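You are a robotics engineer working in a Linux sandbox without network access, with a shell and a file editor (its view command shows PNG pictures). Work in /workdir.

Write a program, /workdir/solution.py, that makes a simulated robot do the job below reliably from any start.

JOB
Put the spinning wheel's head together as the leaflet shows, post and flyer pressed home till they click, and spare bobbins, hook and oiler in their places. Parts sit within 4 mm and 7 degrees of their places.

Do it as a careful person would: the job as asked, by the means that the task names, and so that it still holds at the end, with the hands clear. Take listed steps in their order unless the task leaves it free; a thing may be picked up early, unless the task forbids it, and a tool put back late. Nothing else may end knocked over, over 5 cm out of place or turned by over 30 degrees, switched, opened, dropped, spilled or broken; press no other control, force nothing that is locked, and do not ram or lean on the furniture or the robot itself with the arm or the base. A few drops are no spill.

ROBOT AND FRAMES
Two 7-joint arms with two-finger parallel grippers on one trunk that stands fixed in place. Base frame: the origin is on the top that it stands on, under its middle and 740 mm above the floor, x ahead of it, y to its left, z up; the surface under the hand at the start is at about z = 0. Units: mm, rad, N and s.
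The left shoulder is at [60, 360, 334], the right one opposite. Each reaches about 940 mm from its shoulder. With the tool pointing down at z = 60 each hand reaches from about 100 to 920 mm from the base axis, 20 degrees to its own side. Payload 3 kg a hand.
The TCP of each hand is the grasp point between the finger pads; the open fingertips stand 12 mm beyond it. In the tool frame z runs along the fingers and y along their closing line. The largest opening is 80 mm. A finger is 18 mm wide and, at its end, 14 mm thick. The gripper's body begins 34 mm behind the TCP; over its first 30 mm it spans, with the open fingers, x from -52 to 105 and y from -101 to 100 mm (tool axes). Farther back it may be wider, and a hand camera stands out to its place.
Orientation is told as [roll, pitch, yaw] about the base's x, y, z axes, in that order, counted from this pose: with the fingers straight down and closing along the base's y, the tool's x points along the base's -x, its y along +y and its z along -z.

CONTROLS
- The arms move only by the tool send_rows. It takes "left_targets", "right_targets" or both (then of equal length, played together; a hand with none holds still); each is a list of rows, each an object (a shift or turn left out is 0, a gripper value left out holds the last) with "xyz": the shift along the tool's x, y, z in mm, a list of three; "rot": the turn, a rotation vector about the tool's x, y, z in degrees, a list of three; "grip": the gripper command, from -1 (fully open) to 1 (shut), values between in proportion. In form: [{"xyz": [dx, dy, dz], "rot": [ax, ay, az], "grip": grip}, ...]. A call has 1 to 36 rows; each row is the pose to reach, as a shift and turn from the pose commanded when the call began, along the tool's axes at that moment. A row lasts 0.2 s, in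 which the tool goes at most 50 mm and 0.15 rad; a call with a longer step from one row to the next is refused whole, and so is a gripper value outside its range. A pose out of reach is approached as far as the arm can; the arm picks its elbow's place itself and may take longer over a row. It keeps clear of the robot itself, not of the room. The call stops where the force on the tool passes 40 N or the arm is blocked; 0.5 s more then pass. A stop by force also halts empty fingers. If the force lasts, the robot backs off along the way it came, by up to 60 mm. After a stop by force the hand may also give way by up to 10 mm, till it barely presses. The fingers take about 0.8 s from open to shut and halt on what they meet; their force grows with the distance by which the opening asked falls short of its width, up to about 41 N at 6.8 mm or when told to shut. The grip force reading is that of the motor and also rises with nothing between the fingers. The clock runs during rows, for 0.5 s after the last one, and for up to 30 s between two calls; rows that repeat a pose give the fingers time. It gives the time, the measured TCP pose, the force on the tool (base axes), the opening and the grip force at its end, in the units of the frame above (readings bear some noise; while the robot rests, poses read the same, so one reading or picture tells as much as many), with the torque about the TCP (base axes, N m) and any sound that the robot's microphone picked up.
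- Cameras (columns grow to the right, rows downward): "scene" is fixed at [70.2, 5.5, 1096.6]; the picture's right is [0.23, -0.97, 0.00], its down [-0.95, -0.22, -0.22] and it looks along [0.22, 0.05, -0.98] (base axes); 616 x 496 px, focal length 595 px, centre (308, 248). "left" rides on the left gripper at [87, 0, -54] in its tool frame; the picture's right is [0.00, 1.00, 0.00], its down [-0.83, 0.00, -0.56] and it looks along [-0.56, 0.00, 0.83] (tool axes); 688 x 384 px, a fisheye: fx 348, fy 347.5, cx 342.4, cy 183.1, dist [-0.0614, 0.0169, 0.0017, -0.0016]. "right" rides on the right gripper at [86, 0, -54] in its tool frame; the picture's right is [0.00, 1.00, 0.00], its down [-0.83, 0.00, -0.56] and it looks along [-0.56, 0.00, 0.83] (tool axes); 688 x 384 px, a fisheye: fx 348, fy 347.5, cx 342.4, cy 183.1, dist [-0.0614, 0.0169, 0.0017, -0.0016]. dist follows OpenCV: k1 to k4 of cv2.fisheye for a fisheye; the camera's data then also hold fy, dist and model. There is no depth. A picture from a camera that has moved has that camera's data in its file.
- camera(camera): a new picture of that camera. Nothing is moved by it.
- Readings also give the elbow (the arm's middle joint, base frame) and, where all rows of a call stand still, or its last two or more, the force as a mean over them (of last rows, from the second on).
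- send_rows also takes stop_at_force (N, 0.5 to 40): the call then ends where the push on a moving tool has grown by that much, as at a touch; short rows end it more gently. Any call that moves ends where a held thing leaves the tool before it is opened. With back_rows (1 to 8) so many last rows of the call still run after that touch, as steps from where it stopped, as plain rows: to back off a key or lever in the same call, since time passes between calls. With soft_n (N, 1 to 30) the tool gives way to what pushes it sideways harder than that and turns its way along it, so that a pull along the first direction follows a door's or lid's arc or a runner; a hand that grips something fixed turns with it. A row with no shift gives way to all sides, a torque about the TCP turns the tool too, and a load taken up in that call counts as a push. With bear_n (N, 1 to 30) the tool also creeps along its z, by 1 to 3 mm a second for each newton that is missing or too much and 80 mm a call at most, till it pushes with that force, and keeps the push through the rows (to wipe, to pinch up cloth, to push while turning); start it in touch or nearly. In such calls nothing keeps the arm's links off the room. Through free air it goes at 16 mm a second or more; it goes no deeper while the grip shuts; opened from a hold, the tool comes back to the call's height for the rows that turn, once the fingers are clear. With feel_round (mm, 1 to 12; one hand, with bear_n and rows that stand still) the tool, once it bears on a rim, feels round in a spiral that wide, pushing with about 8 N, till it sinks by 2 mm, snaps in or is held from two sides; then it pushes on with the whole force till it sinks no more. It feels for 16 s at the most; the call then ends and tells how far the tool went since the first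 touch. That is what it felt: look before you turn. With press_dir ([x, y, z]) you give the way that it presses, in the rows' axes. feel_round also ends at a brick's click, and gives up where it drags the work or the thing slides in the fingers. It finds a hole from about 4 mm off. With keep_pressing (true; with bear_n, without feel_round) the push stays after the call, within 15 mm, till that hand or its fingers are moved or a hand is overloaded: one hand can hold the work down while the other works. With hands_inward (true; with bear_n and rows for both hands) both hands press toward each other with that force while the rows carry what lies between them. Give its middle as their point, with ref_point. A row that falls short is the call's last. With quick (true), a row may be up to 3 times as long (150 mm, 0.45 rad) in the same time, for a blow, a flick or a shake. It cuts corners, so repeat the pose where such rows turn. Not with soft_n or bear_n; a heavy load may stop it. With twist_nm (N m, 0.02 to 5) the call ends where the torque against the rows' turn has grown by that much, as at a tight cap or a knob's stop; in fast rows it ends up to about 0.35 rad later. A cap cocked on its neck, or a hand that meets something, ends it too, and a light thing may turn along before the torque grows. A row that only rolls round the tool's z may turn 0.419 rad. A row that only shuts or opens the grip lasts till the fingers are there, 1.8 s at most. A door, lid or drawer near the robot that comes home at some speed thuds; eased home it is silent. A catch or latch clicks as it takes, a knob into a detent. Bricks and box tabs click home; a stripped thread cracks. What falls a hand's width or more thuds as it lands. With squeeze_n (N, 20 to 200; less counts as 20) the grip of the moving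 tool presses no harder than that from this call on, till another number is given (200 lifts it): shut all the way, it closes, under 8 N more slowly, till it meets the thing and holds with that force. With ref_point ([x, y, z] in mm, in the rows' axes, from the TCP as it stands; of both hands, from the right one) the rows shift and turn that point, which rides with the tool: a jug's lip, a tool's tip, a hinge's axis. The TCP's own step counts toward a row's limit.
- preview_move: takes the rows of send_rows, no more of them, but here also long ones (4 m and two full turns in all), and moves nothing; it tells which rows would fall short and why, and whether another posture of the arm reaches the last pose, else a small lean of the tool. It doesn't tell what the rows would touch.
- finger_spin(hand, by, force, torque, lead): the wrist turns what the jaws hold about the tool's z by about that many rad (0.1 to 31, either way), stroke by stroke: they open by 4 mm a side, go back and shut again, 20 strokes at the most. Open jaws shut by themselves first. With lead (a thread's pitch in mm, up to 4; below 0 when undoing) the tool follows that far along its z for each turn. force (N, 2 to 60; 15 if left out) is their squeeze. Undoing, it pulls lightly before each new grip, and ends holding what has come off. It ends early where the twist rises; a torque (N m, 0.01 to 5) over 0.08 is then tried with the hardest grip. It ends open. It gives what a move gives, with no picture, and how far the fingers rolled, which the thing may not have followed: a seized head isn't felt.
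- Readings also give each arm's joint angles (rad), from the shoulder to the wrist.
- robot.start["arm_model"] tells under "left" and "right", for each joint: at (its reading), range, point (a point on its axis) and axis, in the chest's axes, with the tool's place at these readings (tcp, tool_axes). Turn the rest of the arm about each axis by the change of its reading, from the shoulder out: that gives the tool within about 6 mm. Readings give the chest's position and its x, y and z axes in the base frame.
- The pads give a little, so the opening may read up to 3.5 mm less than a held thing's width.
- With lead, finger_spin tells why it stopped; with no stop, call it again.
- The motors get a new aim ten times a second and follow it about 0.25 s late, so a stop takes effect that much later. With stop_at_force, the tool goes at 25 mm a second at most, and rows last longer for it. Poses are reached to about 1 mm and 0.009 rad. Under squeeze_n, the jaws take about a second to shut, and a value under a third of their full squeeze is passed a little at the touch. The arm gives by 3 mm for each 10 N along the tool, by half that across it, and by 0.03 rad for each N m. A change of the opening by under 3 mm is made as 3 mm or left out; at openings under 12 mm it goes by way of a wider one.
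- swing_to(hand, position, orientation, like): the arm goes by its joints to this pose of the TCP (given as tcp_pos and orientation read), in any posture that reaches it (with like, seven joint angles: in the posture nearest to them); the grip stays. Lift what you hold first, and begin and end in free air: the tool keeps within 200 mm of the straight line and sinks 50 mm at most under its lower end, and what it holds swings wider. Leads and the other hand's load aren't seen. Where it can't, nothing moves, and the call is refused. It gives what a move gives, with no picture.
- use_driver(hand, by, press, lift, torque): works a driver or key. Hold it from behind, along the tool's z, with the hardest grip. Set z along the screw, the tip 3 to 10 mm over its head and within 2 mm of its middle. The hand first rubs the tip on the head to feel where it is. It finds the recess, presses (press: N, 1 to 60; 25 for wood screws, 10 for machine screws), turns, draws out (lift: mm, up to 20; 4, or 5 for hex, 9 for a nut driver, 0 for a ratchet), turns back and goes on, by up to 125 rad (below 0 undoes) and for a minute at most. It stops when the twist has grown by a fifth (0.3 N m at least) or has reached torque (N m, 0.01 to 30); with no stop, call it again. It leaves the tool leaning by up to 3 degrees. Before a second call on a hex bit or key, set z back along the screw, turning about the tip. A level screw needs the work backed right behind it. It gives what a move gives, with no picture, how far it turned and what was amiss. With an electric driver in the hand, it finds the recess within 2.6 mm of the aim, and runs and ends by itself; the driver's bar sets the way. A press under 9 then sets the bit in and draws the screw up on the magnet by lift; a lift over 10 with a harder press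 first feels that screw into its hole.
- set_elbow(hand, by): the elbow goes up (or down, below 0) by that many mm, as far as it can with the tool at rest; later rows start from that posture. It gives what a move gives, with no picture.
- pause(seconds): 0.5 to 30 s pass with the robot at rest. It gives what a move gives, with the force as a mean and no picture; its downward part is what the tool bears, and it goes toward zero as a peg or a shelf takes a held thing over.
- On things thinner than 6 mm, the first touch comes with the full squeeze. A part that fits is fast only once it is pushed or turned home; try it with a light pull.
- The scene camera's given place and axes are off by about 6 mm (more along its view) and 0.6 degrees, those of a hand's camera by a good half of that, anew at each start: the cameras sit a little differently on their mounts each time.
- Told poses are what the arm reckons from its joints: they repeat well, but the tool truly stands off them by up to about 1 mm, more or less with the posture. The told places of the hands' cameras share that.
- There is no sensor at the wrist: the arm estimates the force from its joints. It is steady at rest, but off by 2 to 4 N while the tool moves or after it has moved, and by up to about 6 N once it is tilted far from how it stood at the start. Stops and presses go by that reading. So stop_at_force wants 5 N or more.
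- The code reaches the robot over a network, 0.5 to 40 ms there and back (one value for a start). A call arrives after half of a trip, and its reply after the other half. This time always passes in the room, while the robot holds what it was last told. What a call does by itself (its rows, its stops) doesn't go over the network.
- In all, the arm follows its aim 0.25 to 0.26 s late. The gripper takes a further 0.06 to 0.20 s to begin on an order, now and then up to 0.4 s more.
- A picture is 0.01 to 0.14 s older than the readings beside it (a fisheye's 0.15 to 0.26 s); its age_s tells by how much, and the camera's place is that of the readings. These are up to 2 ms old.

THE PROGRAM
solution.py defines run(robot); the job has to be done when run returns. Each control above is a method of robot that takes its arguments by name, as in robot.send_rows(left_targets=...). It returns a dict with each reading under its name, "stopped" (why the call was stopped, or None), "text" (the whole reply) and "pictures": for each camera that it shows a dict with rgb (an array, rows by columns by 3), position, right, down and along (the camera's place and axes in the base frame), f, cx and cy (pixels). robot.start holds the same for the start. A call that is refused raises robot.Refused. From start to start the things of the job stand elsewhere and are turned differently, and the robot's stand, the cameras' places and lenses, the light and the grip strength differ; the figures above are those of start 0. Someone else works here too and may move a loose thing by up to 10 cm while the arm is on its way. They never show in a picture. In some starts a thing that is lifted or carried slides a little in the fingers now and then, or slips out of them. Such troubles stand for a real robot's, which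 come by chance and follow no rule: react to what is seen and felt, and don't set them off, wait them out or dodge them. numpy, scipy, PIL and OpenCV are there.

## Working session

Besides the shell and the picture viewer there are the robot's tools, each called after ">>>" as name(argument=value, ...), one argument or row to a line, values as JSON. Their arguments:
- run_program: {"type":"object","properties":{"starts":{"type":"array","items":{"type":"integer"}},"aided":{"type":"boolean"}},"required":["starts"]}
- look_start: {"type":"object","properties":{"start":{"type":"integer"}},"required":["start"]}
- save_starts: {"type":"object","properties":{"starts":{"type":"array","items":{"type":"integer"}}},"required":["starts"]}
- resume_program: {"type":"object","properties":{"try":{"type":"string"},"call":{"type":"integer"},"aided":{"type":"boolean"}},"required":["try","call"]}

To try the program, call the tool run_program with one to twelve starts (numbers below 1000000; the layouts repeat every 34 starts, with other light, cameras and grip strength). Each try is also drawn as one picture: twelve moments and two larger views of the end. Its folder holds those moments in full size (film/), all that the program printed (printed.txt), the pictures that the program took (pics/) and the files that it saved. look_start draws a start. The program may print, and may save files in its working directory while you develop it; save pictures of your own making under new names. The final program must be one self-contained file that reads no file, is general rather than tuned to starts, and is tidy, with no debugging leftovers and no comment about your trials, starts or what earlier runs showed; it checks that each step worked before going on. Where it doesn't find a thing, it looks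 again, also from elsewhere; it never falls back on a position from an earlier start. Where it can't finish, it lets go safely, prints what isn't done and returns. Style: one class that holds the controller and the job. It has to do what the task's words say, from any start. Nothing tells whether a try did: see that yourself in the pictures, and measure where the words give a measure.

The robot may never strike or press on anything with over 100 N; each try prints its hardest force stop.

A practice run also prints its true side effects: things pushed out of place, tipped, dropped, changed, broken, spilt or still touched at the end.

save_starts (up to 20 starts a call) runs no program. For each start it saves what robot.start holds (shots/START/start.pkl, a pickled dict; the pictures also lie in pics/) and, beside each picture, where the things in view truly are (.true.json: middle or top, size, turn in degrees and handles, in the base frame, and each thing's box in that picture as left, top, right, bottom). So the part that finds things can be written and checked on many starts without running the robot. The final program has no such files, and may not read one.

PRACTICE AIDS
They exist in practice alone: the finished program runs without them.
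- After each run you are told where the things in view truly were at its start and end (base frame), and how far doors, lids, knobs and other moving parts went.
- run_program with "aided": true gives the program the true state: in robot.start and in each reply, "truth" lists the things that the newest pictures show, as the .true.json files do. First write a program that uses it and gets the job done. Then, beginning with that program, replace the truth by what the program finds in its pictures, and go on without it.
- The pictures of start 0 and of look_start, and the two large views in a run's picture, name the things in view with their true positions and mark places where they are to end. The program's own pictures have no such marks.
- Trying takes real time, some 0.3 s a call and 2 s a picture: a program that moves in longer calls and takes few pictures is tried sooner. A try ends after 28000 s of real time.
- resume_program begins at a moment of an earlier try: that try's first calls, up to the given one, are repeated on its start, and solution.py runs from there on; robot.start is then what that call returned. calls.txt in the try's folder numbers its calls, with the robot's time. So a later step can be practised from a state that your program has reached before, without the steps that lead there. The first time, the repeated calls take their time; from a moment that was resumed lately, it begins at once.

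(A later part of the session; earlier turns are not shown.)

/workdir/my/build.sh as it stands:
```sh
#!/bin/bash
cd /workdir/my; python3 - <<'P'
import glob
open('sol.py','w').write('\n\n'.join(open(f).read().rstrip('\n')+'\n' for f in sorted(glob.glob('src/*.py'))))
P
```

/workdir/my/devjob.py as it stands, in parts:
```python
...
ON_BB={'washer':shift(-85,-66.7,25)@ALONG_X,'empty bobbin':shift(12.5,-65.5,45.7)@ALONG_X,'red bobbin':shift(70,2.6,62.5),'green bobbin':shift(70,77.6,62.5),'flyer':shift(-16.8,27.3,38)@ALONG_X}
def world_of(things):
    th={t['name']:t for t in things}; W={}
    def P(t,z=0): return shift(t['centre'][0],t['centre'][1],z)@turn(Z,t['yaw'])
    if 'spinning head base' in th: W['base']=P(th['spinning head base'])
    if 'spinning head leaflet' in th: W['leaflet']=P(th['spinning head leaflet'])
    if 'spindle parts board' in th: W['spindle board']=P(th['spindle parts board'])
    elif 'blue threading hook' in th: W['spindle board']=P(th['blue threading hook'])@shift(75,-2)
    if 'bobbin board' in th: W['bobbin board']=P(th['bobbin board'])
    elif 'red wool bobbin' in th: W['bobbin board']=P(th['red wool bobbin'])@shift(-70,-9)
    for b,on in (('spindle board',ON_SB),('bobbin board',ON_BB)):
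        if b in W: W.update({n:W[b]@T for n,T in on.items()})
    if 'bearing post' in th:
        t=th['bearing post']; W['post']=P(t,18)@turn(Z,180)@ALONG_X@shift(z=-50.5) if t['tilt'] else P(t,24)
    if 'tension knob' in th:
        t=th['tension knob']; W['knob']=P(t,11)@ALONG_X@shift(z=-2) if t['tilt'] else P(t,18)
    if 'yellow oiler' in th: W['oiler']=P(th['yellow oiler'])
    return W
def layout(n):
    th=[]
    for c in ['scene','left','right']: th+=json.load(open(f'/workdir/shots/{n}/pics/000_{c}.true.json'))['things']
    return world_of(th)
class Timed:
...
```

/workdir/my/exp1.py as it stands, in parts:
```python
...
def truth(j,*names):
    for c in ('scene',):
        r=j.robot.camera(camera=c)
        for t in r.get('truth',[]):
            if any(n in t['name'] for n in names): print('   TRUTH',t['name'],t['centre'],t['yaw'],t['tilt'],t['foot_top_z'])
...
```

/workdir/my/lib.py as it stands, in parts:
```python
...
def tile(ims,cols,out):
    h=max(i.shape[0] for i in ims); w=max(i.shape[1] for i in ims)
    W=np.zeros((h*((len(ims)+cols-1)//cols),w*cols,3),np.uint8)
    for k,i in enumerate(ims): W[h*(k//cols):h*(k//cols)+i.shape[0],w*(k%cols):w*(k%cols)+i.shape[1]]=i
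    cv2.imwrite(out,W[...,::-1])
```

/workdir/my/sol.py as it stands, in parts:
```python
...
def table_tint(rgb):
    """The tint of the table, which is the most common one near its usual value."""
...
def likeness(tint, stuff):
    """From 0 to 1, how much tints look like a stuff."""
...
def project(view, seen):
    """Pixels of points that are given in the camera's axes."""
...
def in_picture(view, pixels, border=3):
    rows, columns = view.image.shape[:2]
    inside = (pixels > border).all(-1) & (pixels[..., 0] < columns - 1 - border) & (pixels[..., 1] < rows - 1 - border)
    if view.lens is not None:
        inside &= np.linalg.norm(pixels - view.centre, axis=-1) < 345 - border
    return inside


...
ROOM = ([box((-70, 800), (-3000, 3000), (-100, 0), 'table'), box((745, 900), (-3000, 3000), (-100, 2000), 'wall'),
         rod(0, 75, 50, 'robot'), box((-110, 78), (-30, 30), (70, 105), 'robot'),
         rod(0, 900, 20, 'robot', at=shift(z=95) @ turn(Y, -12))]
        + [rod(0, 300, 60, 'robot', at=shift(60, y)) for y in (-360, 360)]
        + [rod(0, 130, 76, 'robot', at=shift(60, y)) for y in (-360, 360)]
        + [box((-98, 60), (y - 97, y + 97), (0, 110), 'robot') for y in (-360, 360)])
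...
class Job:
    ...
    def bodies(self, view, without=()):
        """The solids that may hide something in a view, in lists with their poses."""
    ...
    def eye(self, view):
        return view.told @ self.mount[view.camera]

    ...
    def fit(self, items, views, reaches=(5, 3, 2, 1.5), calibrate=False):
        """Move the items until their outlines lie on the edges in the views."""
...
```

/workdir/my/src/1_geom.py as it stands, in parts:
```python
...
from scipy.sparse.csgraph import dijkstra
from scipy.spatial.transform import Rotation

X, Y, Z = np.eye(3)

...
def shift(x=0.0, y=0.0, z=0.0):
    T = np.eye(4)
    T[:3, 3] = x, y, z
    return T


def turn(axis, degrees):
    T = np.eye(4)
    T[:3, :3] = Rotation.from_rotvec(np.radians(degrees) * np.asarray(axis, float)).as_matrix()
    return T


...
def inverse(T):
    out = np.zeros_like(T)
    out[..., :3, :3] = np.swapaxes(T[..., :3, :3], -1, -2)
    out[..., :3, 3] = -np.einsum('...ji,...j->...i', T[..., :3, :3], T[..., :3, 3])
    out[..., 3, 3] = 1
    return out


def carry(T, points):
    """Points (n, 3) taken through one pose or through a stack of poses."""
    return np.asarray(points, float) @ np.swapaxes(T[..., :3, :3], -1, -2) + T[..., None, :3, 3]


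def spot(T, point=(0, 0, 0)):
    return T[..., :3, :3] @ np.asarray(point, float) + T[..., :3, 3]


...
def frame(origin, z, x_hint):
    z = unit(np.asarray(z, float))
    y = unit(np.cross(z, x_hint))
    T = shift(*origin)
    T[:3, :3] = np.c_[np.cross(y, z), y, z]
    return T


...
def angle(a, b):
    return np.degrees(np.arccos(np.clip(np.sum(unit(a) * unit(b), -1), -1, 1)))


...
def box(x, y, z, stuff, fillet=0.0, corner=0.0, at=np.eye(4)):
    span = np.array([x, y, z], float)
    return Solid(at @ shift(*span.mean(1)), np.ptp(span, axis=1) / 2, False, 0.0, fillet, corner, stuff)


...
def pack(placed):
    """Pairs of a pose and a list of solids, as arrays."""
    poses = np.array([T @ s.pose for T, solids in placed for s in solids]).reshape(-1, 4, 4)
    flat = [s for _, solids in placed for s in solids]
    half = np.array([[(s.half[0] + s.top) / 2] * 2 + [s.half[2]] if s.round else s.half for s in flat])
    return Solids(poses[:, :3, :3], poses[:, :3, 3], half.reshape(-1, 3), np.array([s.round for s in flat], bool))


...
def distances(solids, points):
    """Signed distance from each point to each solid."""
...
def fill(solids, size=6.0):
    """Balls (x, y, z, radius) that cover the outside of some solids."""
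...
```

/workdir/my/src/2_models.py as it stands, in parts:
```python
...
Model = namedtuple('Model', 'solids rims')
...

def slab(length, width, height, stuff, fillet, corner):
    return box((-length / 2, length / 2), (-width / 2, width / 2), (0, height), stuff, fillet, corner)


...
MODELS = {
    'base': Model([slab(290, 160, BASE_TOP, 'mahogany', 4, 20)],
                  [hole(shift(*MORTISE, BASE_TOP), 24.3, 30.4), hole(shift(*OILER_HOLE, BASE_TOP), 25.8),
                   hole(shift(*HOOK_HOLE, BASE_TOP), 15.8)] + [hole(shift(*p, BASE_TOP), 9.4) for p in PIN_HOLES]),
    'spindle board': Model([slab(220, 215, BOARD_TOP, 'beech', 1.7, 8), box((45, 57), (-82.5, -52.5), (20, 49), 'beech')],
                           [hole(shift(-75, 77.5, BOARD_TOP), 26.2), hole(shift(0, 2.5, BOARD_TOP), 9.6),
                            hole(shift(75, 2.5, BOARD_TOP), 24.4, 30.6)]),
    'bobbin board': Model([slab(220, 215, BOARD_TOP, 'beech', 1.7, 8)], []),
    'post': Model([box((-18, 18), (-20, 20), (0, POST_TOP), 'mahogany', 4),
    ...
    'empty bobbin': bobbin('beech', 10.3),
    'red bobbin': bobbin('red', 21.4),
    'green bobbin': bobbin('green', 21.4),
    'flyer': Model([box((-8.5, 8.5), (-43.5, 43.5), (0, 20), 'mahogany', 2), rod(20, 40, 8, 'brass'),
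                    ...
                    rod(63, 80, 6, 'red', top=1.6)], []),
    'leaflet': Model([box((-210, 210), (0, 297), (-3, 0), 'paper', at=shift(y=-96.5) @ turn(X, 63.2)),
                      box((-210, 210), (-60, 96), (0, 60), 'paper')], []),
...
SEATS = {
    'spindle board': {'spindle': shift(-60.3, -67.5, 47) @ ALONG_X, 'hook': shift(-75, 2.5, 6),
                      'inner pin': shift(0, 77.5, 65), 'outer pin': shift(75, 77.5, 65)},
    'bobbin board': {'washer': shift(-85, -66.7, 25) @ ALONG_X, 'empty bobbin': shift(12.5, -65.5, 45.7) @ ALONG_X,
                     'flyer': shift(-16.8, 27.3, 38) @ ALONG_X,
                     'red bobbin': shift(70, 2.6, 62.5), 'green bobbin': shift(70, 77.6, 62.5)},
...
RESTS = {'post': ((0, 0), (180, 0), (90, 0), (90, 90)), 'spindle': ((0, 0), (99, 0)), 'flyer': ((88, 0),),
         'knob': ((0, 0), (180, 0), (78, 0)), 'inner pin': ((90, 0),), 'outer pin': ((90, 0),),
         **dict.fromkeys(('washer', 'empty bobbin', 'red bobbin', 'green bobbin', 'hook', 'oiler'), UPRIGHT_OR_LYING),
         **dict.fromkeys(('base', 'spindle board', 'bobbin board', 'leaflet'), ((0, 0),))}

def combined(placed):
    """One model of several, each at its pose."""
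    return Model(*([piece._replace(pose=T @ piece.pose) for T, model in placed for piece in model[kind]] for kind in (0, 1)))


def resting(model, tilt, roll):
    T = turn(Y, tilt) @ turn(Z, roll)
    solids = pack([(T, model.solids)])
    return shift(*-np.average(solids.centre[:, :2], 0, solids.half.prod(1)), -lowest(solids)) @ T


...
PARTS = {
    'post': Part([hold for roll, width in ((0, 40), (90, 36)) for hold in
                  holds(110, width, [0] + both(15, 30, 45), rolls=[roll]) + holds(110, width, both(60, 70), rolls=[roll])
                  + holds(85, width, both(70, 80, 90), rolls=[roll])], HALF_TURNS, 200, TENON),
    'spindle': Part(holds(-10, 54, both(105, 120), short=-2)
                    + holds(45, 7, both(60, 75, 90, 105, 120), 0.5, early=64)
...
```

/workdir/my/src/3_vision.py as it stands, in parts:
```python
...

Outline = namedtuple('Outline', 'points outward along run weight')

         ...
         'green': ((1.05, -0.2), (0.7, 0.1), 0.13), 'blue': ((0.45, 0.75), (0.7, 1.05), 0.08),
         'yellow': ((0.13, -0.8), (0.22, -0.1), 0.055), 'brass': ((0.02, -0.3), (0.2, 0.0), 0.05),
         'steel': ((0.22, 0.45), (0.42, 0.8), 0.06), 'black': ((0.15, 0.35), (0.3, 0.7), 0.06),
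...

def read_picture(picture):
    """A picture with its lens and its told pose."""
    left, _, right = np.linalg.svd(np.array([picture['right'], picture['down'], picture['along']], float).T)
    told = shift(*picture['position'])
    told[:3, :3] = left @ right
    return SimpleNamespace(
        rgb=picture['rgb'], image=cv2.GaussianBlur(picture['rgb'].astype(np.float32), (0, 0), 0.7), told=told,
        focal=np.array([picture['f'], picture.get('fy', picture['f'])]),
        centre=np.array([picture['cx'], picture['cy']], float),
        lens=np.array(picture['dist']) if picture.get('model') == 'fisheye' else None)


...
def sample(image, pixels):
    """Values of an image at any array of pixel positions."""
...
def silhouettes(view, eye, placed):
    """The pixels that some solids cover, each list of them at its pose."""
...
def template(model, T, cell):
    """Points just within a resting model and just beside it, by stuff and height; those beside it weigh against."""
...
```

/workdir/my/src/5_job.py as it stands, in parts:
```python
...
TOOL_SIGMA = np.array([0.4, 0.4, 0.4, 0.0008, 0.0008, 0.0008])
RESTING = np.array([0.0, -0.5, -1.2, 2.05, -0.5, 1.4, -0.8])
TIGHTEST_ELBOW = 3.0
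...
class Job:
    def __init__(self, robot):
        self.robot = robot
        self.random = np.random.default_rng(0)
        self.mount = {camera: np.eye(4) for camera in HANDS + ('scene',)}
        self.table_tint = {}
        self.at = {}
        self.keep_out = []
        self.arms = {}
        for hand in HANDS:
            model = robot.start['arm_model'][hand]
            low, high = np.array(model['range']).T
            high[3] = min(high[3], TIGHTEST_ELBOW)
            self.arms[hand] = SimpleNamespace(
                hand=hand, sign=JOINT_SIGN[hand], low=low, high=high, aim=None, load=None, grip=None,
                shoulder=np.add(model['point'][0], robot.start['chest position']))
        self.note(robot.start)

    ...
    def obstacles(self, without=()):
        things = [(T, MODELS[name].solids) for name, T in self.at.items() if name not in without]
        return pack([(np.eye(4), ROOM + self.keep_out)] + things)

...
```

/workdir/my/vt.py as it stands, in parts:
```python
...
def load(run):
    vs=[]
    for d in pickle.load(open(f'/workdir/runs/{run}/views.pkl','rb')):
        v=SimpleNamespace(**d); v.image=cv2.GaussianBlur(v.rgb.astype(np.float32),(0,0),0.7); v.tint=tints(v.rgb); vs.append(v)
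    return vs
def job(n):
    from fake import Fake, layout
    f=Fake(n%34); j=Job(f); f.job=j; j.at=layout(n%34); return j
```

```bash
cd /workdir/my; cat > d2.py <<'E'
from vt import *
from devjob import world_of
ims=[]
for s in (34,36,38,41,43,45):
    vs=load(f'018_start{s}'); j=job(s); W=world_of([t for v in pickle.load(open(f'/workdir/runs/018_start{s}/truth.pkl','rb')) for t in v])
    for v in vs: j.table_tint.setdefault(v.camera,table_tint(v.rgb))
    for n in ('oiler','knob'):
        best=sorted([v for v in vs if in_picture(v,project(v,carry(inverse(v.told),[spot(W[n])+(0,0,20)])),32)[0]],key=lambda v:np.linalg.norm(spot(v.told)-spot(W[n])))[:2]
        for v in best:
            p=project(v,carry(inverse(v.told),[spot(W[n])+(0,0,20)]))[0].astype(int); sl=np.s_[p[1]-30:p[1]+30,p[0]-30:p[0]+30]
            t=(v.tint-j.table_tint[v.camera])[sl]
            L=np.dstack([likeness(t,k) for k in (('red','yellow','table') if n=='oiler' else ('mahogany','beech','table'))])*255
            ims+= [cv2.resize(x.astype(np.uint8),None,fx=3,fy=3,interpolation=cv2.INTER_NEAREST) for x in (np.clip(v.rgb[sl]*1.3,0,255),L)]
            if n=='oiler':
                k=(t[...,0]>.1)&(t[...,1]<.1); print(s,v.camera,k.sum(),np.percentile(t[k],[10,50,90],axis=0).T.ravel() if k.any() else '')
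tile(ims,8,'v.png')
E
python3 d2.py
```

```text
34 left 263 [ 0.12  0.17  0.21 -0.25 -0.12  0.03]
34 right 204 [ 0.11  0.15  0.18 -0.37 -0.19 -0.  ]
36 left 250 [ 0.11  0.16  0.2  -0.35 -0.16  0.01]
36 right 234 [ 0.11  0.15  0.18 -0.42 -0.26 -0.02]
38 left 91 [ 0.1   0.13  0.16 -0.22 -0.14  0.02]
38 left 0 
41 left 0 
41 right 54 [ 0.1   0.12  0.15 -0.3  -0.12  0.  ]
43 left 275 [ 0.11  0.17  0.21 -0.3  -0.19 -0.05]
43 right 0 
45 left 2 [0.11 0.11 0.12 0.06 0.07 0.09]
45 left 191 [ 0.11  0.17  0.22 -0.35 -0.16  0.05]
```

View /workdir/my/v.png

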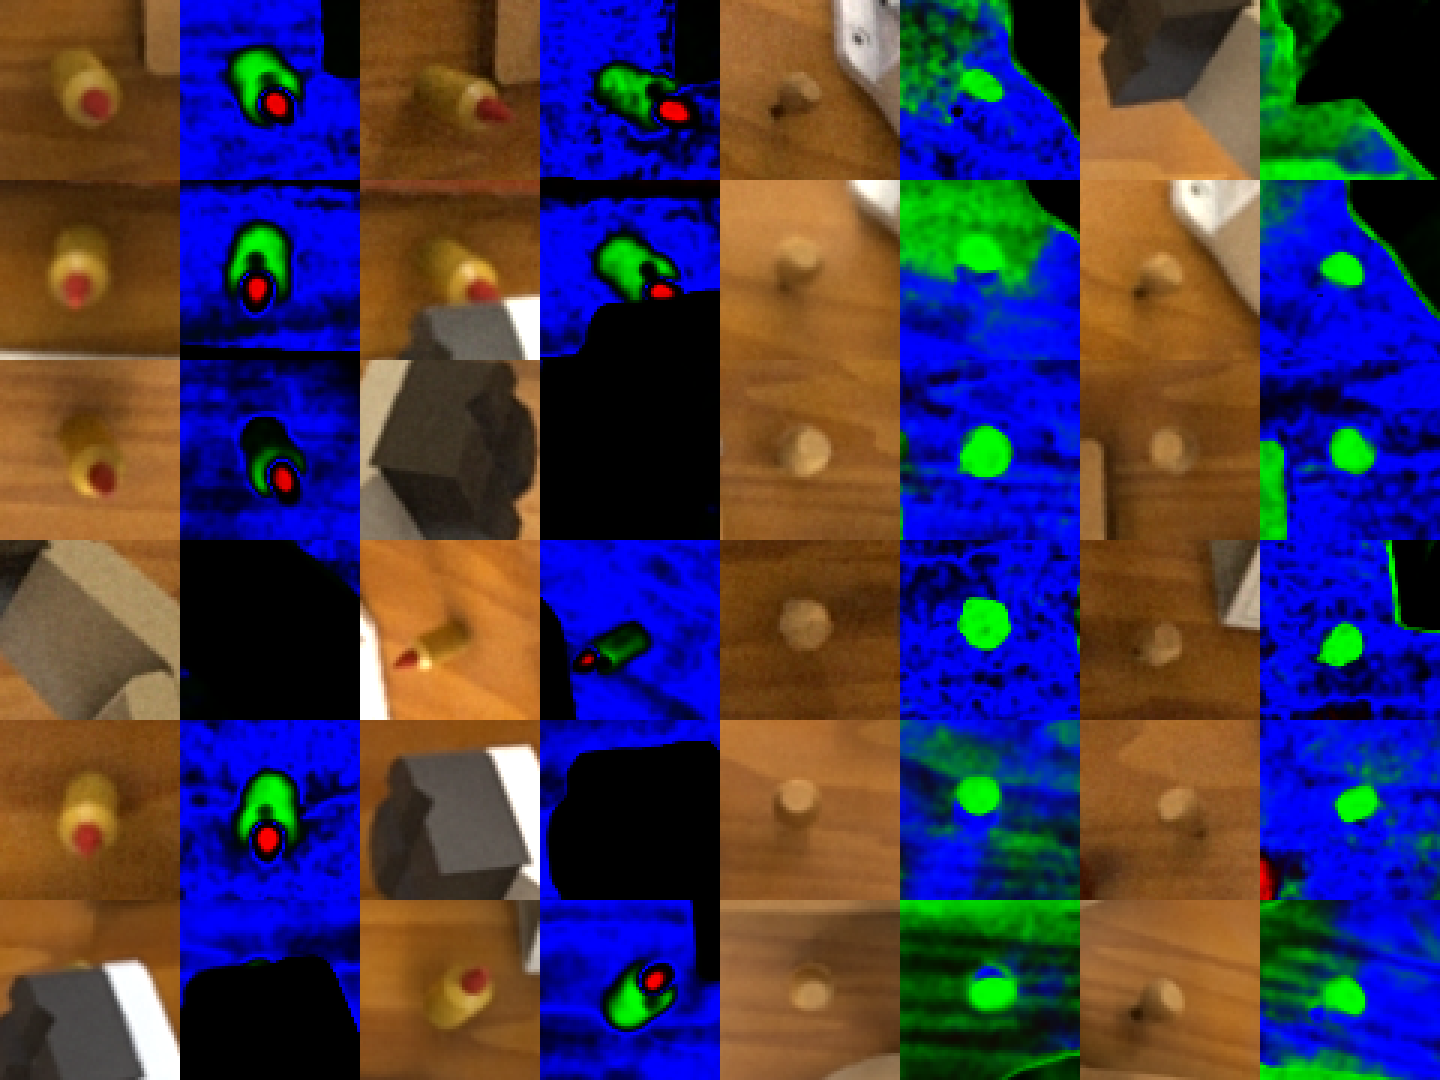

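```bash
cd /workdir/my; python3 - <<'E'
p='src/3_vision.py'; s=open(p).read()
s=s.replace("'yellow': ((0.13, -0.8), (0.22, -0.1), 0.055)","'yellow': ((0.12, -0.4), (0.21, -0.05), 0.045)")
s=s.replace('''Outline = namedtuple(''','''Outline = namedtuple(''')
s=s.replace('''def read_picture(''','''def sought(name, pose, sigma, hand=None, model=None, axes=None):
    """A model to be matched, and how far it may be off along and about some axes; if held, in the tool's frame."""
    return SimpleNamespace(name=name, model=model or MODELS[name], pose=pose, hand=hand, only=None,
                           sigma=np.r_[sigma[:3], np.radians(sigma[3:])], axes=shift(*spot(pose)) if axes is None else axes)


def read_picture(''')
open(p,'w').write(s)
p='src/2_models.py'; s=open(p).read()
a=s.index("    'leaflet': Model("); b=s.index("}",a)
s=s[:a]+s[b:]
s=s.replace("('base', 'spindle board', 'bobbin board', 'leaflet')","('base', 'spindle board', 'bobbin board')")
s=s.replace('''def resting(model''','''def with_parts(name):
    return combined([(np.eye(4), MODELS[name])] + [(T, MODELS[part]) for part, T in SEATS.get(name, {}).items()])


def easel(front, width):
    """A leaflet on its stand, from the pose of the middle of its front edge, with x pointing back."""
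    sides = -width / 2, width / 2
    return [box((0, 30), sides, (0, 300), 'paper', at=front @ turn(Y, 26.8)), box((40, 200), sides, (0, 70), 'paper', at=front),
            box((100, 170), sides, (0, 190), 'paper', at=front)]


def resting(model''')
open(p,'w').write(s)
p='src/5_job.py'; s=open(p).read()
s=s.replace("        self.keep_out = []\n","        self.keep_out = []\n        self.top = TABLE\n")
s=s.replace("RESTING = ","TABLE = (0, 730), (-1000, 1200)\nRESTING = ")
open(p,'w').write(s)
E
cat > src/6_tfind.py <<'E'
    # ------------------------------------------------------------ finding

    def overhead(self, views, masks, grid, stuff, z):
        """For each view a map of how much the spots at a height look like a stuff, and one of how well it shows them."""
        maps = []
        for view, mask in zip(views, masks):
            points = (spot(inverse(self.eye(view)), (0, 0, z)) + grid @ self.eye(view)[:2, :3]).astype(np.float32)
            pixels = project(view, points)
            tint = sample(np.dstack([view.tint - self.table_tint[view.camera], mask.astype(np.float32)]), pixels)
            weight = in_picture(view, pixels) * (1 - tint[..., 2]) * view.focal[0] ** 2 / np.sum(points ** 2, -1)
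            maps.append((likeness(tint[..., :2], stuff), np.minimum(weight, 2)))
        return np.float32(maps).swapaxes(0, 1)

    def guesses(self, name, model, views, area):
        """The resting poses of a model in an area that best match the colours in the views, with their scores."""
        inner = fill(model.solids, 9)[:, :3]
        size = np.ptp(inner, axis=0).max() + 18
        cell = float(np.clip(size / 30, 3, 8))
        grid = chart(area, cell)
        masks = [silhouettes(view, self.eye(view), self.bodies(view, [name])) for view in views]
        found = []
        for tilt, roll in RESTS[name]:
            rest = resting(model, tilt, roll)
            layers = template(model, rest, cell)
            maps = [self.overhead(views, masks, grid, stuff, z) for stuff, z, _, _ in layers]
            maps = [np.sum(like * weight, 0) / (weight.sum(0) + 0.08) for like, weight in maps]
            is_round = tilt % 180 == 0 and all(s.round for s in model.solids)
            for yaw in (0,) if is_round else range(0, 360, 6 if size > 200 else 12):
                score = 0
                for (_, _, points, weights), like in zip(layers, maps):
                    cells = np.rint(points @ turn(Z, yaw)[:2, :2].T / cell).astype(int)
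                    span = np.abs(cells).max()
                    kernel = np.zeros((2 * span + 1,) * 2, np.float32)
                    np.add.at(kernel, tuple((cells + span).T), weights)
                    score = score + cv2.filter2D(like, -1, kernel, borderType=cv2.BORDER_CONSTANT)
                peaks = np.argwhere((score == cv2.dilate(score, np.ones((9, 9)))) & (score > 0.1))
                found += [(score[i, k], (tilt, roll), shift(*grid[i, k]) @ turn(Z, yaw) @ rest) for i, k in peaks]
        known, kept = self.obstacles([name]), []
        for score, rest, T in sorted(found, key=lambda guess: -guess[0])[:600]:
            points = carry(T, inner)
            rivals = [np.linalg.norm(points - carry(S, inner), axis=1).max() for _, other, S in kept if other == rest]
            if len(rivals) < 4 and min(rivals, default=size) > 0.45 * size and distances(known, points).min() > -3:
                kept.append((score, rest, T))
        return [(score, T) for score, _, T in kept if score > 0.5 * kept[0][0]]

    def find(self, name, views, area=None):
        """Find a thing at rest in some views; a board is found with its parts on it."""
        model, best = with_parts(name), None
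        for score, T in self.guesses(name, model, views, area or self.top):
            item = sought(name, T, (8, 8, 0, 0, 0, 8), model=model)
            self.fit([item], self.showing(spot(T), views), (4, 2.5, 2) if name in PARTS else (9, 5, 3, 2))
            item.rating = np.sqrt(score) * item.support * item.count / (item.count + 25)
            self.dbg_found.append((score, item))
            if best is None or item.rating > best.rating:
                best = item
        if best and best.rating > 0.15:
            self.at[name] = best.pose
            self.at.update({part: best.pose @ T for part, T in SEATS.get(name, {}).items()})
        return name in self.at

    def showing(self, point, views):
        """The three views that show a point largest."""
        def size(view):
            seen = spot(inverse(self.eye(view)), point)
            return in_picture(view, project(view, seen), 10) * view.focal[0] / np.linalg.norm(seen)
        return sorted(views, key=size)[-3:]

    def calibrate(self, names, views):
        """Match known things and the cameras' places on their mounts together."""
        items = [sought(name, self.at[name], (5, 5, 0, 0, 0, 2)) for name in names]
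        self.fit(items, views, (6, 4, 2.5, 1.5), calibrate=True)
        for item in items:
            self.move(item.name, item.pose)

    def move(self, name, pose):
        """Note a new pose of a thing, and with it that of the parts that it carries."""
        change = pose @ inverse(self.at[name])
        for part in [name] + [part for part in SEATS.get(name, ()) if part in self.at]:
            self.at[part] = change @ self.at[part]

    def map_table(self, views):
        """Find how far the table reaches, and fence off the leaflets and whatever else is not of this job."""
        cell, self.keep_out = 10, []
        grid = chart(TABLE, cell)
        masks = [silhouettes(view, self.eye(view), self.bodies(view)) for view in views]
        like, weight = self.overhead(views, masks, grid, 'table', 0)
        bare = np.max(like * (weight > 0.05), 0) > 0.5
        sides = grid[0, ndimage.binary_opening(bare, np.ones((5, 3))).any(0), 1]
        self.top = TABLE[0], (sides.min(), sides.max() + cell)
        other = ~bare & (weight.max(0) > 0.1) & (grid[..., 1] > sides.min()) & (grid[..., 1] < sides.max() - 30)
        paper = np.max(self.overhead(views, masks, grid, 'paper', 0)[0] * (weight > 0.05), 0) > 0.5
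        sheets, count = ndimage.label(ndimage.binary_opening(ndimage.binary_closing(other & paper, np.ones((3, 3))), np.ones((3, 3))))
        for label in range(1, count + 1):
            sheet = sheets == label
            columns = np.flatnonzero(sheet.any(0))
            x, y = grid[np.argmax(sheet[:, columns], 0), columns].T
            if len(columns) > 15 and np.median(x) > 350:
                slope, offset = theilslopes(x, y)[:2]
                ends = np.array([(offset + slope * v - cell, v, 0) for v in y[np.abs(x - offset - slope * y) < 2 * cell][[0, -1]]])
                self.keep_out += easel(frame(ends.mean(0), Z, (1, -slope, 0)), np.linalg.norm(ends[1] - ends[0]) + 3 * cell)
        things = pack([(np.eye(4), ROOM[2:] + self.keep_out)] + [(T, MODELS[name].solids) for name, T in self.at.items()])
        other &= distances(things, np.c_[grid.reshape(-1, 2), np.full(other.size, 10)]).min(1).reshape(other.shape) > 15
        other &= np.max(self.overhead(views, masks, grid, 'mahogany', 0)[0] * (weight > 0.05), 0) < 0.5
        blobs, count = ndimage.label(ndimage.binary_opening(other, np.ones((6, 6))))
        for label in range(1, count + 1):
            middle, (length, width), yaw = cv2.minAreaRect(grid[blobs == label])
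            self.keep_out.append(box((-length / 2 - cell, length / 2 + cell), (-width / 2 - cell, width / 2 + cell), (0, 105), 'other',
                                     at=shift(*middle) @ turn(Z, yaw)))
        self.dbg_map = bare, other, paper
E
python3 - <<'E'
p='/workdir/my/src/3_vision.py'; s=open(p).read()
s+='''

def chart(area, cell):
    """The x and y of a grid over an area."""
    return np.dstack(np.meshgrid(*(np.arange(*span, cell, dtype=np.float32) for span in area), indexing='ij'))
'''
open(p,'w').write(s)
p='/workdir/my/src/1_geom.py'; s=open(p).read()
s=s.replace("from scipy.spatial.transform import Rotation\n","from scipy.spatial.transform import Rotation\nfrom scipy.stats import theilslopes\n")
open(p,'w').write(s)
p='/workdir/my/devjob.py'; s=open(p).read()
s=s.replace("    if 'spinning head leaflet' in th: W['leaflet']=P(th['spinning head leaflet'])\n","    if 'spinning head leaflet' in th and leaf is not None: leaf+=easel(P(th['spinning head leaflet'])@shift(y=-96.5)@turn(Z,90),420)\n").replace("def world_of(things):","def world_of(things,leaf=None):").replace("def layout(n):","def layout(n,leaf=None):").replace("return world_of(th)","return world_of(th,leaf)")
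open(p,'w').write(s)
E
./build.sh
cat > d1.py <<'E'
from vt import *
from devjob import world_of
import glob
def err(T,S,n): 
    a=angle(T[:3,2],S[:3,2]) if abs(S[2,2])<.9 or n in('oiler','knob') else angle(T[:3,0],S[:3,0])
    return '%.0f/%.0f'%(np.linalg.norm(spot(T)-spot(S)),a)
ims=[]
for s in map(int,sys.argv[1].split(',')):
    run=sorted(glob.glob(f'/workdir/runs/*_start{s}'))[0]; leaf=[]
    vs=load(run.split('/')[-1]); j=job(s); W=world_of([t for v in pickle.load(open(run+'/truth.pkl','rb')) for t in v],leaf); j.at={}
    for v in vs: j.table_tint.setdefault(v.camera,table_tint(v.rgb))
    print(s,end=' '); t=time.time()
    for n in ('base','bobbin board','spindle board','post','oiler','knob'):
        j.dbg_found=[]; ok=j.find(n,vs)
        f=sorted(j.dbg_found,key=lambda a:-a[1].rating)
        if len(sys.argv)>2: print('\n  %-14s'%n,['%.2f=%.2f,%.2f,%d %s'%(i.rating,a,i.support,i.count,err(i.pose,W[n],n)) for a,i in f[:4]],end='')
        else: print(n[:4],'|'.join('%.2f %s'%(i.rating,err(i.pose,W[n],n) if n in W else '?') for a,i in f[:2]),end='  ')
        if n=='spindle board':
            j.calibrate(['base','bobbin board','spindle board','red bobbin','green bobbin'],vs); j.map_table(vs)
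    print(' %.0fs'%(time.time()-t))
    im=cv2.resize(np.dstack([j.dbg_map[1],j.dbg_map[0],j.dbg_map[2]]).astype(np.uint8)*120,None,fx=3,fy=3,interpolation=0)
    for c,placed in (((255,255,255),[(np.eye(4),j.keep_out)]),((255,255,0),[(T,MODELS[n].solids) for n,T in j.at.items()]),((0,255,255),[(np.eye(4),leaf[1:2])])):
        for T,ss in placed:
            for so in ss:
                p=carry(T@so.pose,np.array([(a,b,c_) for a in(-1,1) for b in(-1,1) for c_ in(-1,1)])*so.half)
                cv2.polylines(im,[cv2.convexHull(np.c_[(p[:,1]+1005)*.3,(p[:,0]+5)*.3].astype(np.int32))],True,c)
    ims.append(im[::-1,::-1])
tile(ims,2,'v.png')
E
python3 d1.py 34,38,43,45 v
```

```text
34 
  base           ['0.42=0.67,0.53,1006 6/0', '0.29=0.66,0.37,1003 7/180']
  bobbin board   ['0.28=0.28,0.52,4328 6/0', '0.08=0.20,0.19,4053 571/92', '0.08=0.19,0.19,4317 572/179', '0.07=0.20,0.15,4135 574/87']
  spindle board  ['0.33=0.38,0.55,3546 0/0', '0.14=0.35,0.23,3763 5/180', '0.11=0.32,0.20,3684 1/91', '0.09=0.29,0.18,3701 5/84']
  post           ['0.55=0.48,0.83,582 3/0', '0.30=0.48,0.46,551 4/2', '0.28=0.46,0.43,626 103/179', '0.27=0.45,0.42,613 104/179']
  oiler          ['0.37=0.25,0.79,431 1/0', '0.12=0.17,0.32,338 39/90', '0.11=0.23,0.24,368 37/90', '0.10=0.22,0.23,383 19/90']
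  knob           ['0.25=0.30,0.51,174 2/0', '0.14=0.24,0.38,72 1224/180', '0.11=0.33,0.27,70 1278/78', '0.10=0.29,0.23,122 462/0'] 21s
38 
  base           ['0.57=0.66,0.73,763 3/1', '0.31=0.65,0.40,763 3/180', '0.13=0.43,0.21,616 687/84', '0.11=0.45,0.17,670 684/98']
  bobbin board   ['0.32=0.24,0.65,4075 2/0', '0.11=0.17,0.26,4136 588/174', '0.08=0.18,0.19,4083 591/97', '0.07=0.17,0.16,4131 585/81']
  spindle board  ['0.35=0.35,0.60,3684 3/0', '0.19=0.31,0.34,3661 3/180', '0.13=0.30,0.24,3723 4/91', '0.10=0.27,0.20,3771 6/89']
  post           ['0.37=0.44,0.58,701 2/0', '0.29=0.43,0.46,670 107/180', '0.19=0.43,0.29,669 106/176', '0.16=0.43,0.24,691 5/3']
  oiler          ['0.15=0.14,0.45,275 1336/0', '0.14=0.15,0.40,231 30/90', '0.12=0.15,0.33,440 824/0', '0.11=0.12,0.34,276 24/0']
  knob           ['0.35=0.53,0.53,234 1/0', '0.20=0.41,0.35,215 1192/78', '0.19=0.41,0.33,270 928/78', '0.19=0.40,0.32,249 1173/78'] 22s
43 
  base           ['0.47=0.65,0.59,1278 12/0', '0.32=0.66,0.40,1286 11/180', '0.07=0.35,0.12,1196 4/45', '0.06=0.35,0.11,1206 3/135']
  bobbin board   ['0.24=0.24,0.49,4157 14/0', '0.09=0.17,0.23,4085 643/146', '0.08=0.17,0.20,4106 643/34', '0.08=0.17,0.19,4224 640/124']
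  spindle board  ['0.37=0.35,0.63,3323 5/0', '0.14=0.30,0.26,3667 3/90', '0.13=0.32,0.24,3736 4/180', '0.12=0.28,0.23,3721 2/90']
  post           ['0.21=0.36,0.39,309 6/89', '0.19=0.33,0.34,385 104/90', '0.14=0.22,0.32,667 376/26', '0.13=0.28,0.26,529 434/26']
  oiler          ['0.34=0.23,0.77,296 6/0', '0.18=0.25,0.39,225 21/90', '0.10=0.25,0.22,305 40/90', '0.09=0.17,0.24,310 30/90']
  knob           ['0.31=0.48,0.49,224 7/0', '0.14=0.33,0.32,67 836/0', '0.14=0.32,0.32,76 856/78', '0.13=0.36,0.30,64 862/78'] 20s
45 
  base           ['0.66=0.70,0.80,988 2/0', '0.29=0.70,0.36,1003 3/180', '0.06=0.37,0.10,1041 17/135', '0.05=0.37,0.08,994 8/47']
  bobbin board   ['0.36=0.28,0.68,4175 0/0', '0.10=0.20,0.23,4195 597/160', '0.09=0.21,0.19,3999 598/111', '0.08=0.20,0.18,4067 597/69']
  spindle board  ['0.43=0.43,0.66,3623 1/0', '0.15=0.35,0.25,3630 3/179', '0.14=0.32,0.25,3790 2/90', '0.11=0.31,0.20,3752 2/87']
  post           ['0.30=0.53,0.44,607 1/1', '0.21=0.55,0.30,606 3/2', '0.21=0.53,0.30,587 106/177', '0.18=0.51,0.27,590 106/179']
  oiler          ['0.34=0.24,0.76,255 1/0', '0.13=0.26,0.29,218 25/90', '0.11=0.25,0.25,214 35/90', '0.10=0.18,0.25,233 17/90']
  knob           ['0.28=0.52,0.42,235 2/0', '0.16=0.33,0.33,169 1053/78', '0.16=0.38,0.31,154 1056/78', '0.15=0.34,0.29,235 1051/78'] 19s
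```

View /workdir/my/v.png

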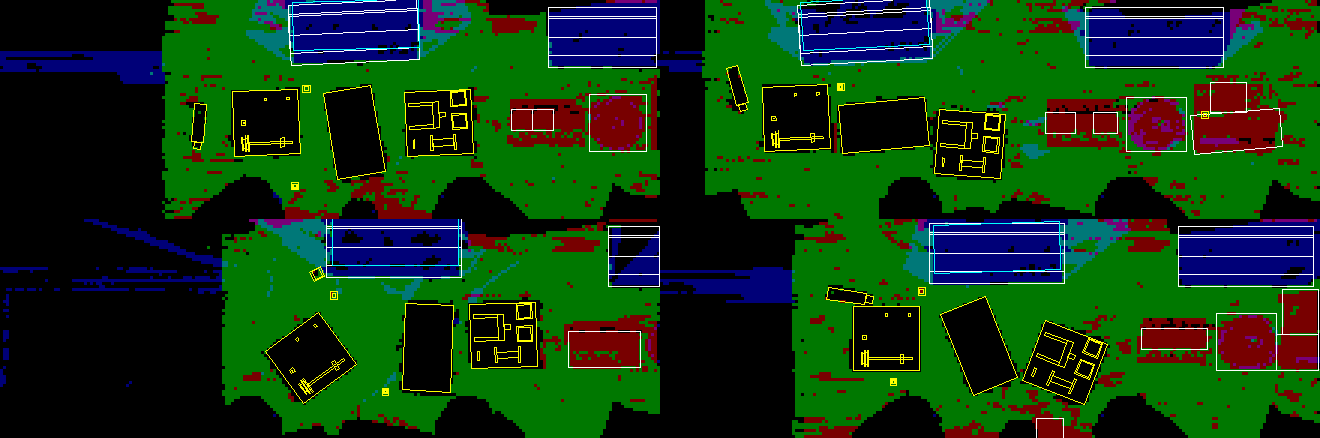

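```bash
cd /workdir/my; python3 - <<'E'
p='src/6_tfind.py'; s=open(p).read()
s=s.replace('''        other &= np.max(self.overhead(views, masks, grid, 'mahogany', 0)[0] * (weight > 0.05), 0) < 0.5
        blobs, count = ndimage.label(ndimage.binary_opening(other, np.ones((6, 6))))
''','''        blobs, count = ndimage.label(ndimage.uniform_filter((other & (grid[..., 0] > 100)).astype(float), 8) > 0.72)
''').replace('''            self.keep_out.append(box((-length / 2 - cell, length / 2 + cell), (-width / 2 - cell, width / 2 + cell), (0, 105), 'other',
                                     at=shift(*middle) @ turn(Z, yaw)))''','''            self.keep_out.append(slab(length + 70, width + 70, 105, 'other', at=shift(*middle) @ turn(Z, yaw)))''')
open(p,'w').write(s)
p='src/2_models.py'; s=open(p).read()
s=s.replace("def slab(length, width, height, stuff, fillet, corner):","def slab(length, width, height, stuff, fillet=0.0, corner=0.0, at=np.eye(4)):").replace("stuff, fillet, corner)\n","stuff, fillet, corner, at)\n")
open(p,'w').write(s)
E
./build.sh; sed -i "s/j.map_table(vs)/j.map_table(vs); print('[',spot(j.at['base'])[:2]-spot(W['base'])[:2],j.dbg_spread[30:42].reshape(2,6)[:,:3].ravel().round(1),']',end=' ')/" d1.py
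(python3 d1.py 34,35,36,37,38,39 > o1.txt; cp v.png m1.png) & python3 d1.py 40,41,42,43,44,45 > o2.txt; wait; cat o1.txt o2.txt
```

```text
34 base 0.42 6/0|0.29 7/180  bobb 0.28 6/0|0.08 571/92  spin 0.33 0/0|0.14 5/180  [ [-0.14 -1.37] [0.6 1.2 0.5 0.9 1.3 0.6] ] post 0.55 3/0|0.30 4/2  oile 0.37 1/0|0.12 39/90  knob 0.25 2/0|0.14 1224/180   26s
35 base 0.40 3/0|0.30 2/180  bobb 0.32 2/0|0.11 614/168  spin 0.48 1/0|0.17 1/180  [ [ 0.62 -0.14] [0.6 1.1 0.5 0.7 1.  0.5] ] post 0.28 103/180|0.28 2/4  oile 0.21 0/0|0.05 26/90  knob 0.35 1/0|0.11 492/180   22s
36 base 0.28 3/1|0.19 1/180  bobb 0.27 4/0|0.10 661/161  spin 0.33 3/0|0.17 3/180  [ [-1.99  0.09] [0.6 1.2 0.4 0.6 1.1 0.5] ] post 0.44 1/1|0.32 2/0  oile 0.33 2/0|0.10 30/90  knob 0.22 4/0|0.16 724/0   21s
37 base 0.59 4/0|0.31 4/180  bobb 0.37 0/0|0.11 605/80  spin 0.37 1/0|0.15 2/180  [ [-0.62  0.25] [0.6 1.3 0.5 0.6 1.1 0.5] ] post 0.13 551/86|0.11 559/86  oile 0.38 2/0|0.15 22/90  knob 0.41 1/0|0.22 6/180   21s
38 base 0.57 3/1|0.31 3/180  bobb 0.32 2/0|0.11 588/174  spin 0.35 3/0|0.19 3/180  [ [-0.19  1.83] [0.6 1.  0.4 0.8 1.1 0.7] ] post 0.37 2/0|0.29 107/180  oile 0.14 30/90|0.11 24/0  knob 0.35 1/0|0.19 19/78   24s
39 base 0.45 4/0|0.34 5/180  bobb 0.35 3/0|0.10 614/176  spin 0.32 1/0|0.16 4/90  [ [-1.76 -0.09] [0.6 1.2 0.5 0.7 1.1 0.5] ] post 0.52 1/0|0.30 2/0  oile 0.37 1/0|0.12 29/90  knob 0.34 1/0|0.16 9/180   22s
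40 base 0.58 3/0|0.31 3/180  bobb 0.35 2/1|0.11 637/75  spin 0.46 4/0|0.19 4/180  [ [1.63 0.08] [0.6 1.  0.4 0.8 1.2 0.6] ] post 0.13 823/90|0.11 104/157  oile 0.32 1/0|0.16 23/90  knob 0.38 2/0|0.16 731/78   27s
41 base 0.27 4/0|0.16 4/176  bobb 0.31 2/0|0.11 622/167  spin 0.38 1/0|0.16 3/90  [ [-0.29  1.56] [0.7 1.4 0.5 0.7 1.1 0.5] ] post 0.48 3/1|0.30 2/1  oile 0.27 2/0|0.13 22/90  knob 0.44 2/0|0.21 20/78   22s
42 base 0.44 3/1|0.32 3/179  bobb 0.30 0/0|0.09 603/123  spin 0.32 7/0|0.12 5/90  [ [-1.97 -0.41] [0.7 1.1 0.5 0.7 1.1 0.6] ] post 0.07 544/90|0.06 554/90  oile 0.31 1/0|0.15 40/90  knob 0.19 1028/78|0.18 12/78   22s
43 base 0.47 12/0|0.32 11/180  bobb 0.24 14/0|0.09 643/146  spin 0.37 5/0|0.14 3/90  [ [-5.5  -5.53] [0.7 1.4 0.6 0.8 1.4 0.6] ] post 0.21 6/89|0.19 104/90  oile 0.34 6/0|0.18 21/90  knob 0.31 7/0|0.13 23/78   21s
44 base 0.42 8/1|0.30 10/179  bobb 0.31 4/0|0.08 594/169  spin 0.32 6/0|0.15 2/90  [ [-3.53  0.44] [0.7 1.3 0.5 0.6 1.  0.5] ] post 0.34 5/0|0.30 7/0  oile 0.36 1/0|0.13 24/90  knob 0.21 3/0|0.17 15/78   21s
45 base 0.66 2/0|0.29 3/180  bobb 0.36 0/0|0.10 597/160  spin 0.43 1/0|0.15 3/179  [ [-0.42 -0.07] [0.6 1.1 0.4 0.6 1.  0.5] ] post 0.30 1/1|0.21 3/2  oile 0.34 1/0|0.13 25/90  knob 0.28 2/0|0.12 244/78   23s
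```

View /workdir/my/v.png

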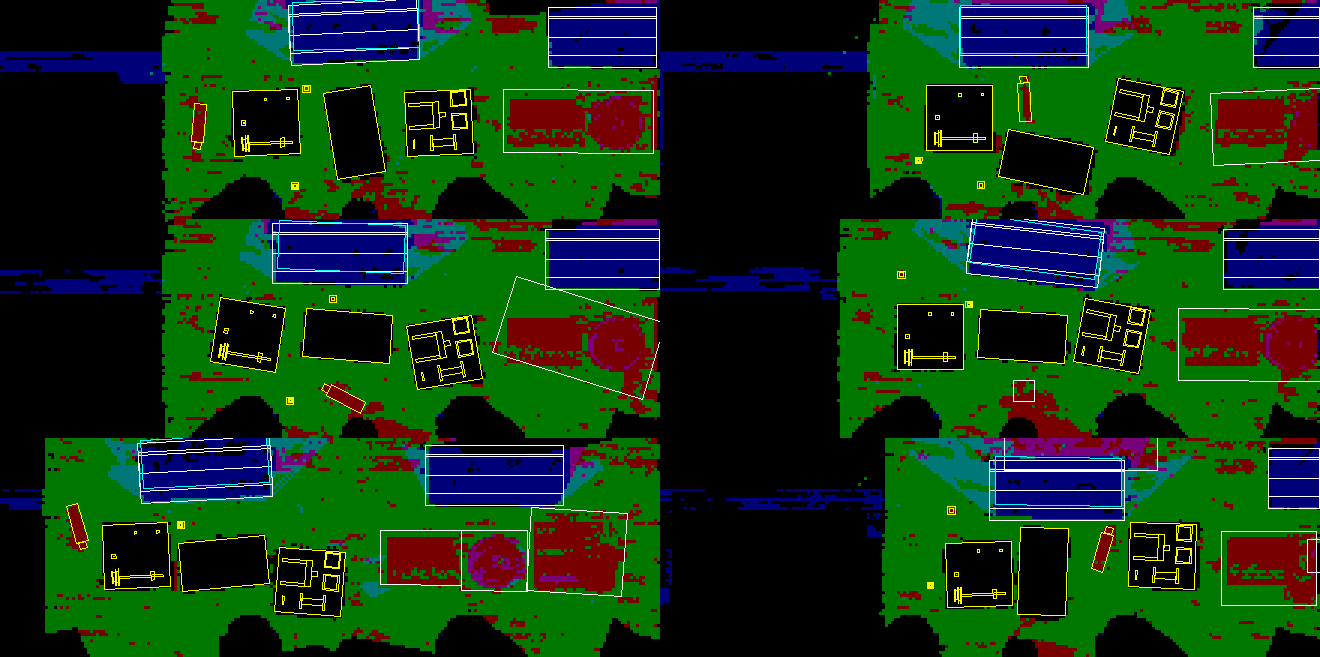

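```bash
cd /workdir/my; python3 - <<'E'
p='src/6_tfind.py'; s=open(p).read()
s=s.replace('''        for label in range(1, count + 1):
            middle, (length''','''        for label in np.flatnonzero(np.bincount(blobs.ravel()) > 30)[1:]:
            middle, (length''').replace("blobs, count = ndimage.label(ndimage.uniform","blobs, _ = ndimage.label(ndimage.uniform")
s=s.replace("(5, 5, 0, 0, 0, 2)) for name in names]\n        self.fit(items, views, (6, 4, 2.5, 1.5)","(15, 15, 0, 0, 0, 3)) for name in names]\n        self.fit(items, views, (12, 8, 5, 3, 2, 1.5)")
open(p,'w').write(s)
E
./build.sh; (python3 d1.py 43,44,36 > o1.txt ) & (sleep 15; python3 d1.py 37,40,42 v > o2.txt); wait; cat o1.txt; grep -A1 -E "^[0-9]|post" o2.txt | cut -c1-250
```

```text
43 base 0.47 12/0|0.32 11/180  bobb 0.24 14/0|0.09 643/146  spin 0.37 5/0|0.14 3/90  [ [-0.9  -3.59] [0.7 1.4 0.5 0.8 1.3 0.5] ] post 0.26 3/90|0.21 104/90  oile 0.36 4/0|0.19 19/90  knob 0.32 4/0|0.14 375/0   18s
44 base 0.42 8/1|0.30 10/179  bobb 0.31 4/0|0.08 594/169  spin 0.32 6/0|0.15 2/90  [ [-2.17  0.69] [0.6 1.2 0.5 0.6 1.  0.5] ] post 0.44 4/1|0.26 5/0  oile 0.37 2/0|0.14 25/90  knob 0.44 1/0|0.19 4/180   22s
36 base 0.28 3/1|0.19 1/180  bobb 0.27 4/0|0.10 661/161  spin 0.33 3/0|0.17 3/180  [ [-2.24 -0.03] [0.6 1.2 0.4 0.6 1.1 0.5] ] post 0.46 1/1|0.32 2/0  oile 0.33 2/0|0.10 30/90  knob 0.23 4/0|0.15 1254/0   23s
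37 
  base           ['0.59=0.72,0.71,745 4/0', '0.31=0.73,0.38,744 4/180']
--
  post           ['0.58=0.50,0.85,646 2/0', '0.38=0.51,0.55,644 4/1', '0.29=0.48,0.44,617 106/180', '0.22=0.47,0.34,621 109/178']
  oiler          ['0.40=0.29,0.81,253 2/0', '0.16=0.24,0.37,196 18/90', '0.14=0.23,0.33,248 41/90', '0.11=0.24,0.26,212 39/90']
--
40 
  base           ['0.58=0.71,0.71,935 3/0', '0.31=0.71,0.38,936 3/180', '0.09=0.38,0.14,672 667/71', '0.08=0.39,0.12,709 662/106']
--
  post           ['0.50=0.45,0.77,737 1/1', '0.35=0.44,0.54,717 3/0', '0.28=0.42,0.46,680 106/180', '0.25=0.44,0.39,662 112/180']
  oiler          ['0.32=0.19,0.79,332 1/0', '0.16=0.27,0.33,287 23/90', '0.15=0.26,0.31,299 33/90', '0.04=0.14,0.11,335 43/0']
--
42 
  base           ['0.44=0.65,0.55,1084 3/1', '0.32=0.65,0.41,1059 3/179', '0.07=0.33,0.13,716 881/95']
--
  post           ['0.35=0.41,0.57,536 4/0', '0.27=0.39,0.45,477 103/178', '0.25=0.39,0.42,480 104/177', '0.24=0.41,0.40,554 4/1']
  oiler          ['0.31=0.23,0.70,390 1/0', '0.14=0.23,0.32,354 40/90', '0.12=0.22,0.29,327 20/90', '0.08=0.16,0.21,345 44/90']
```

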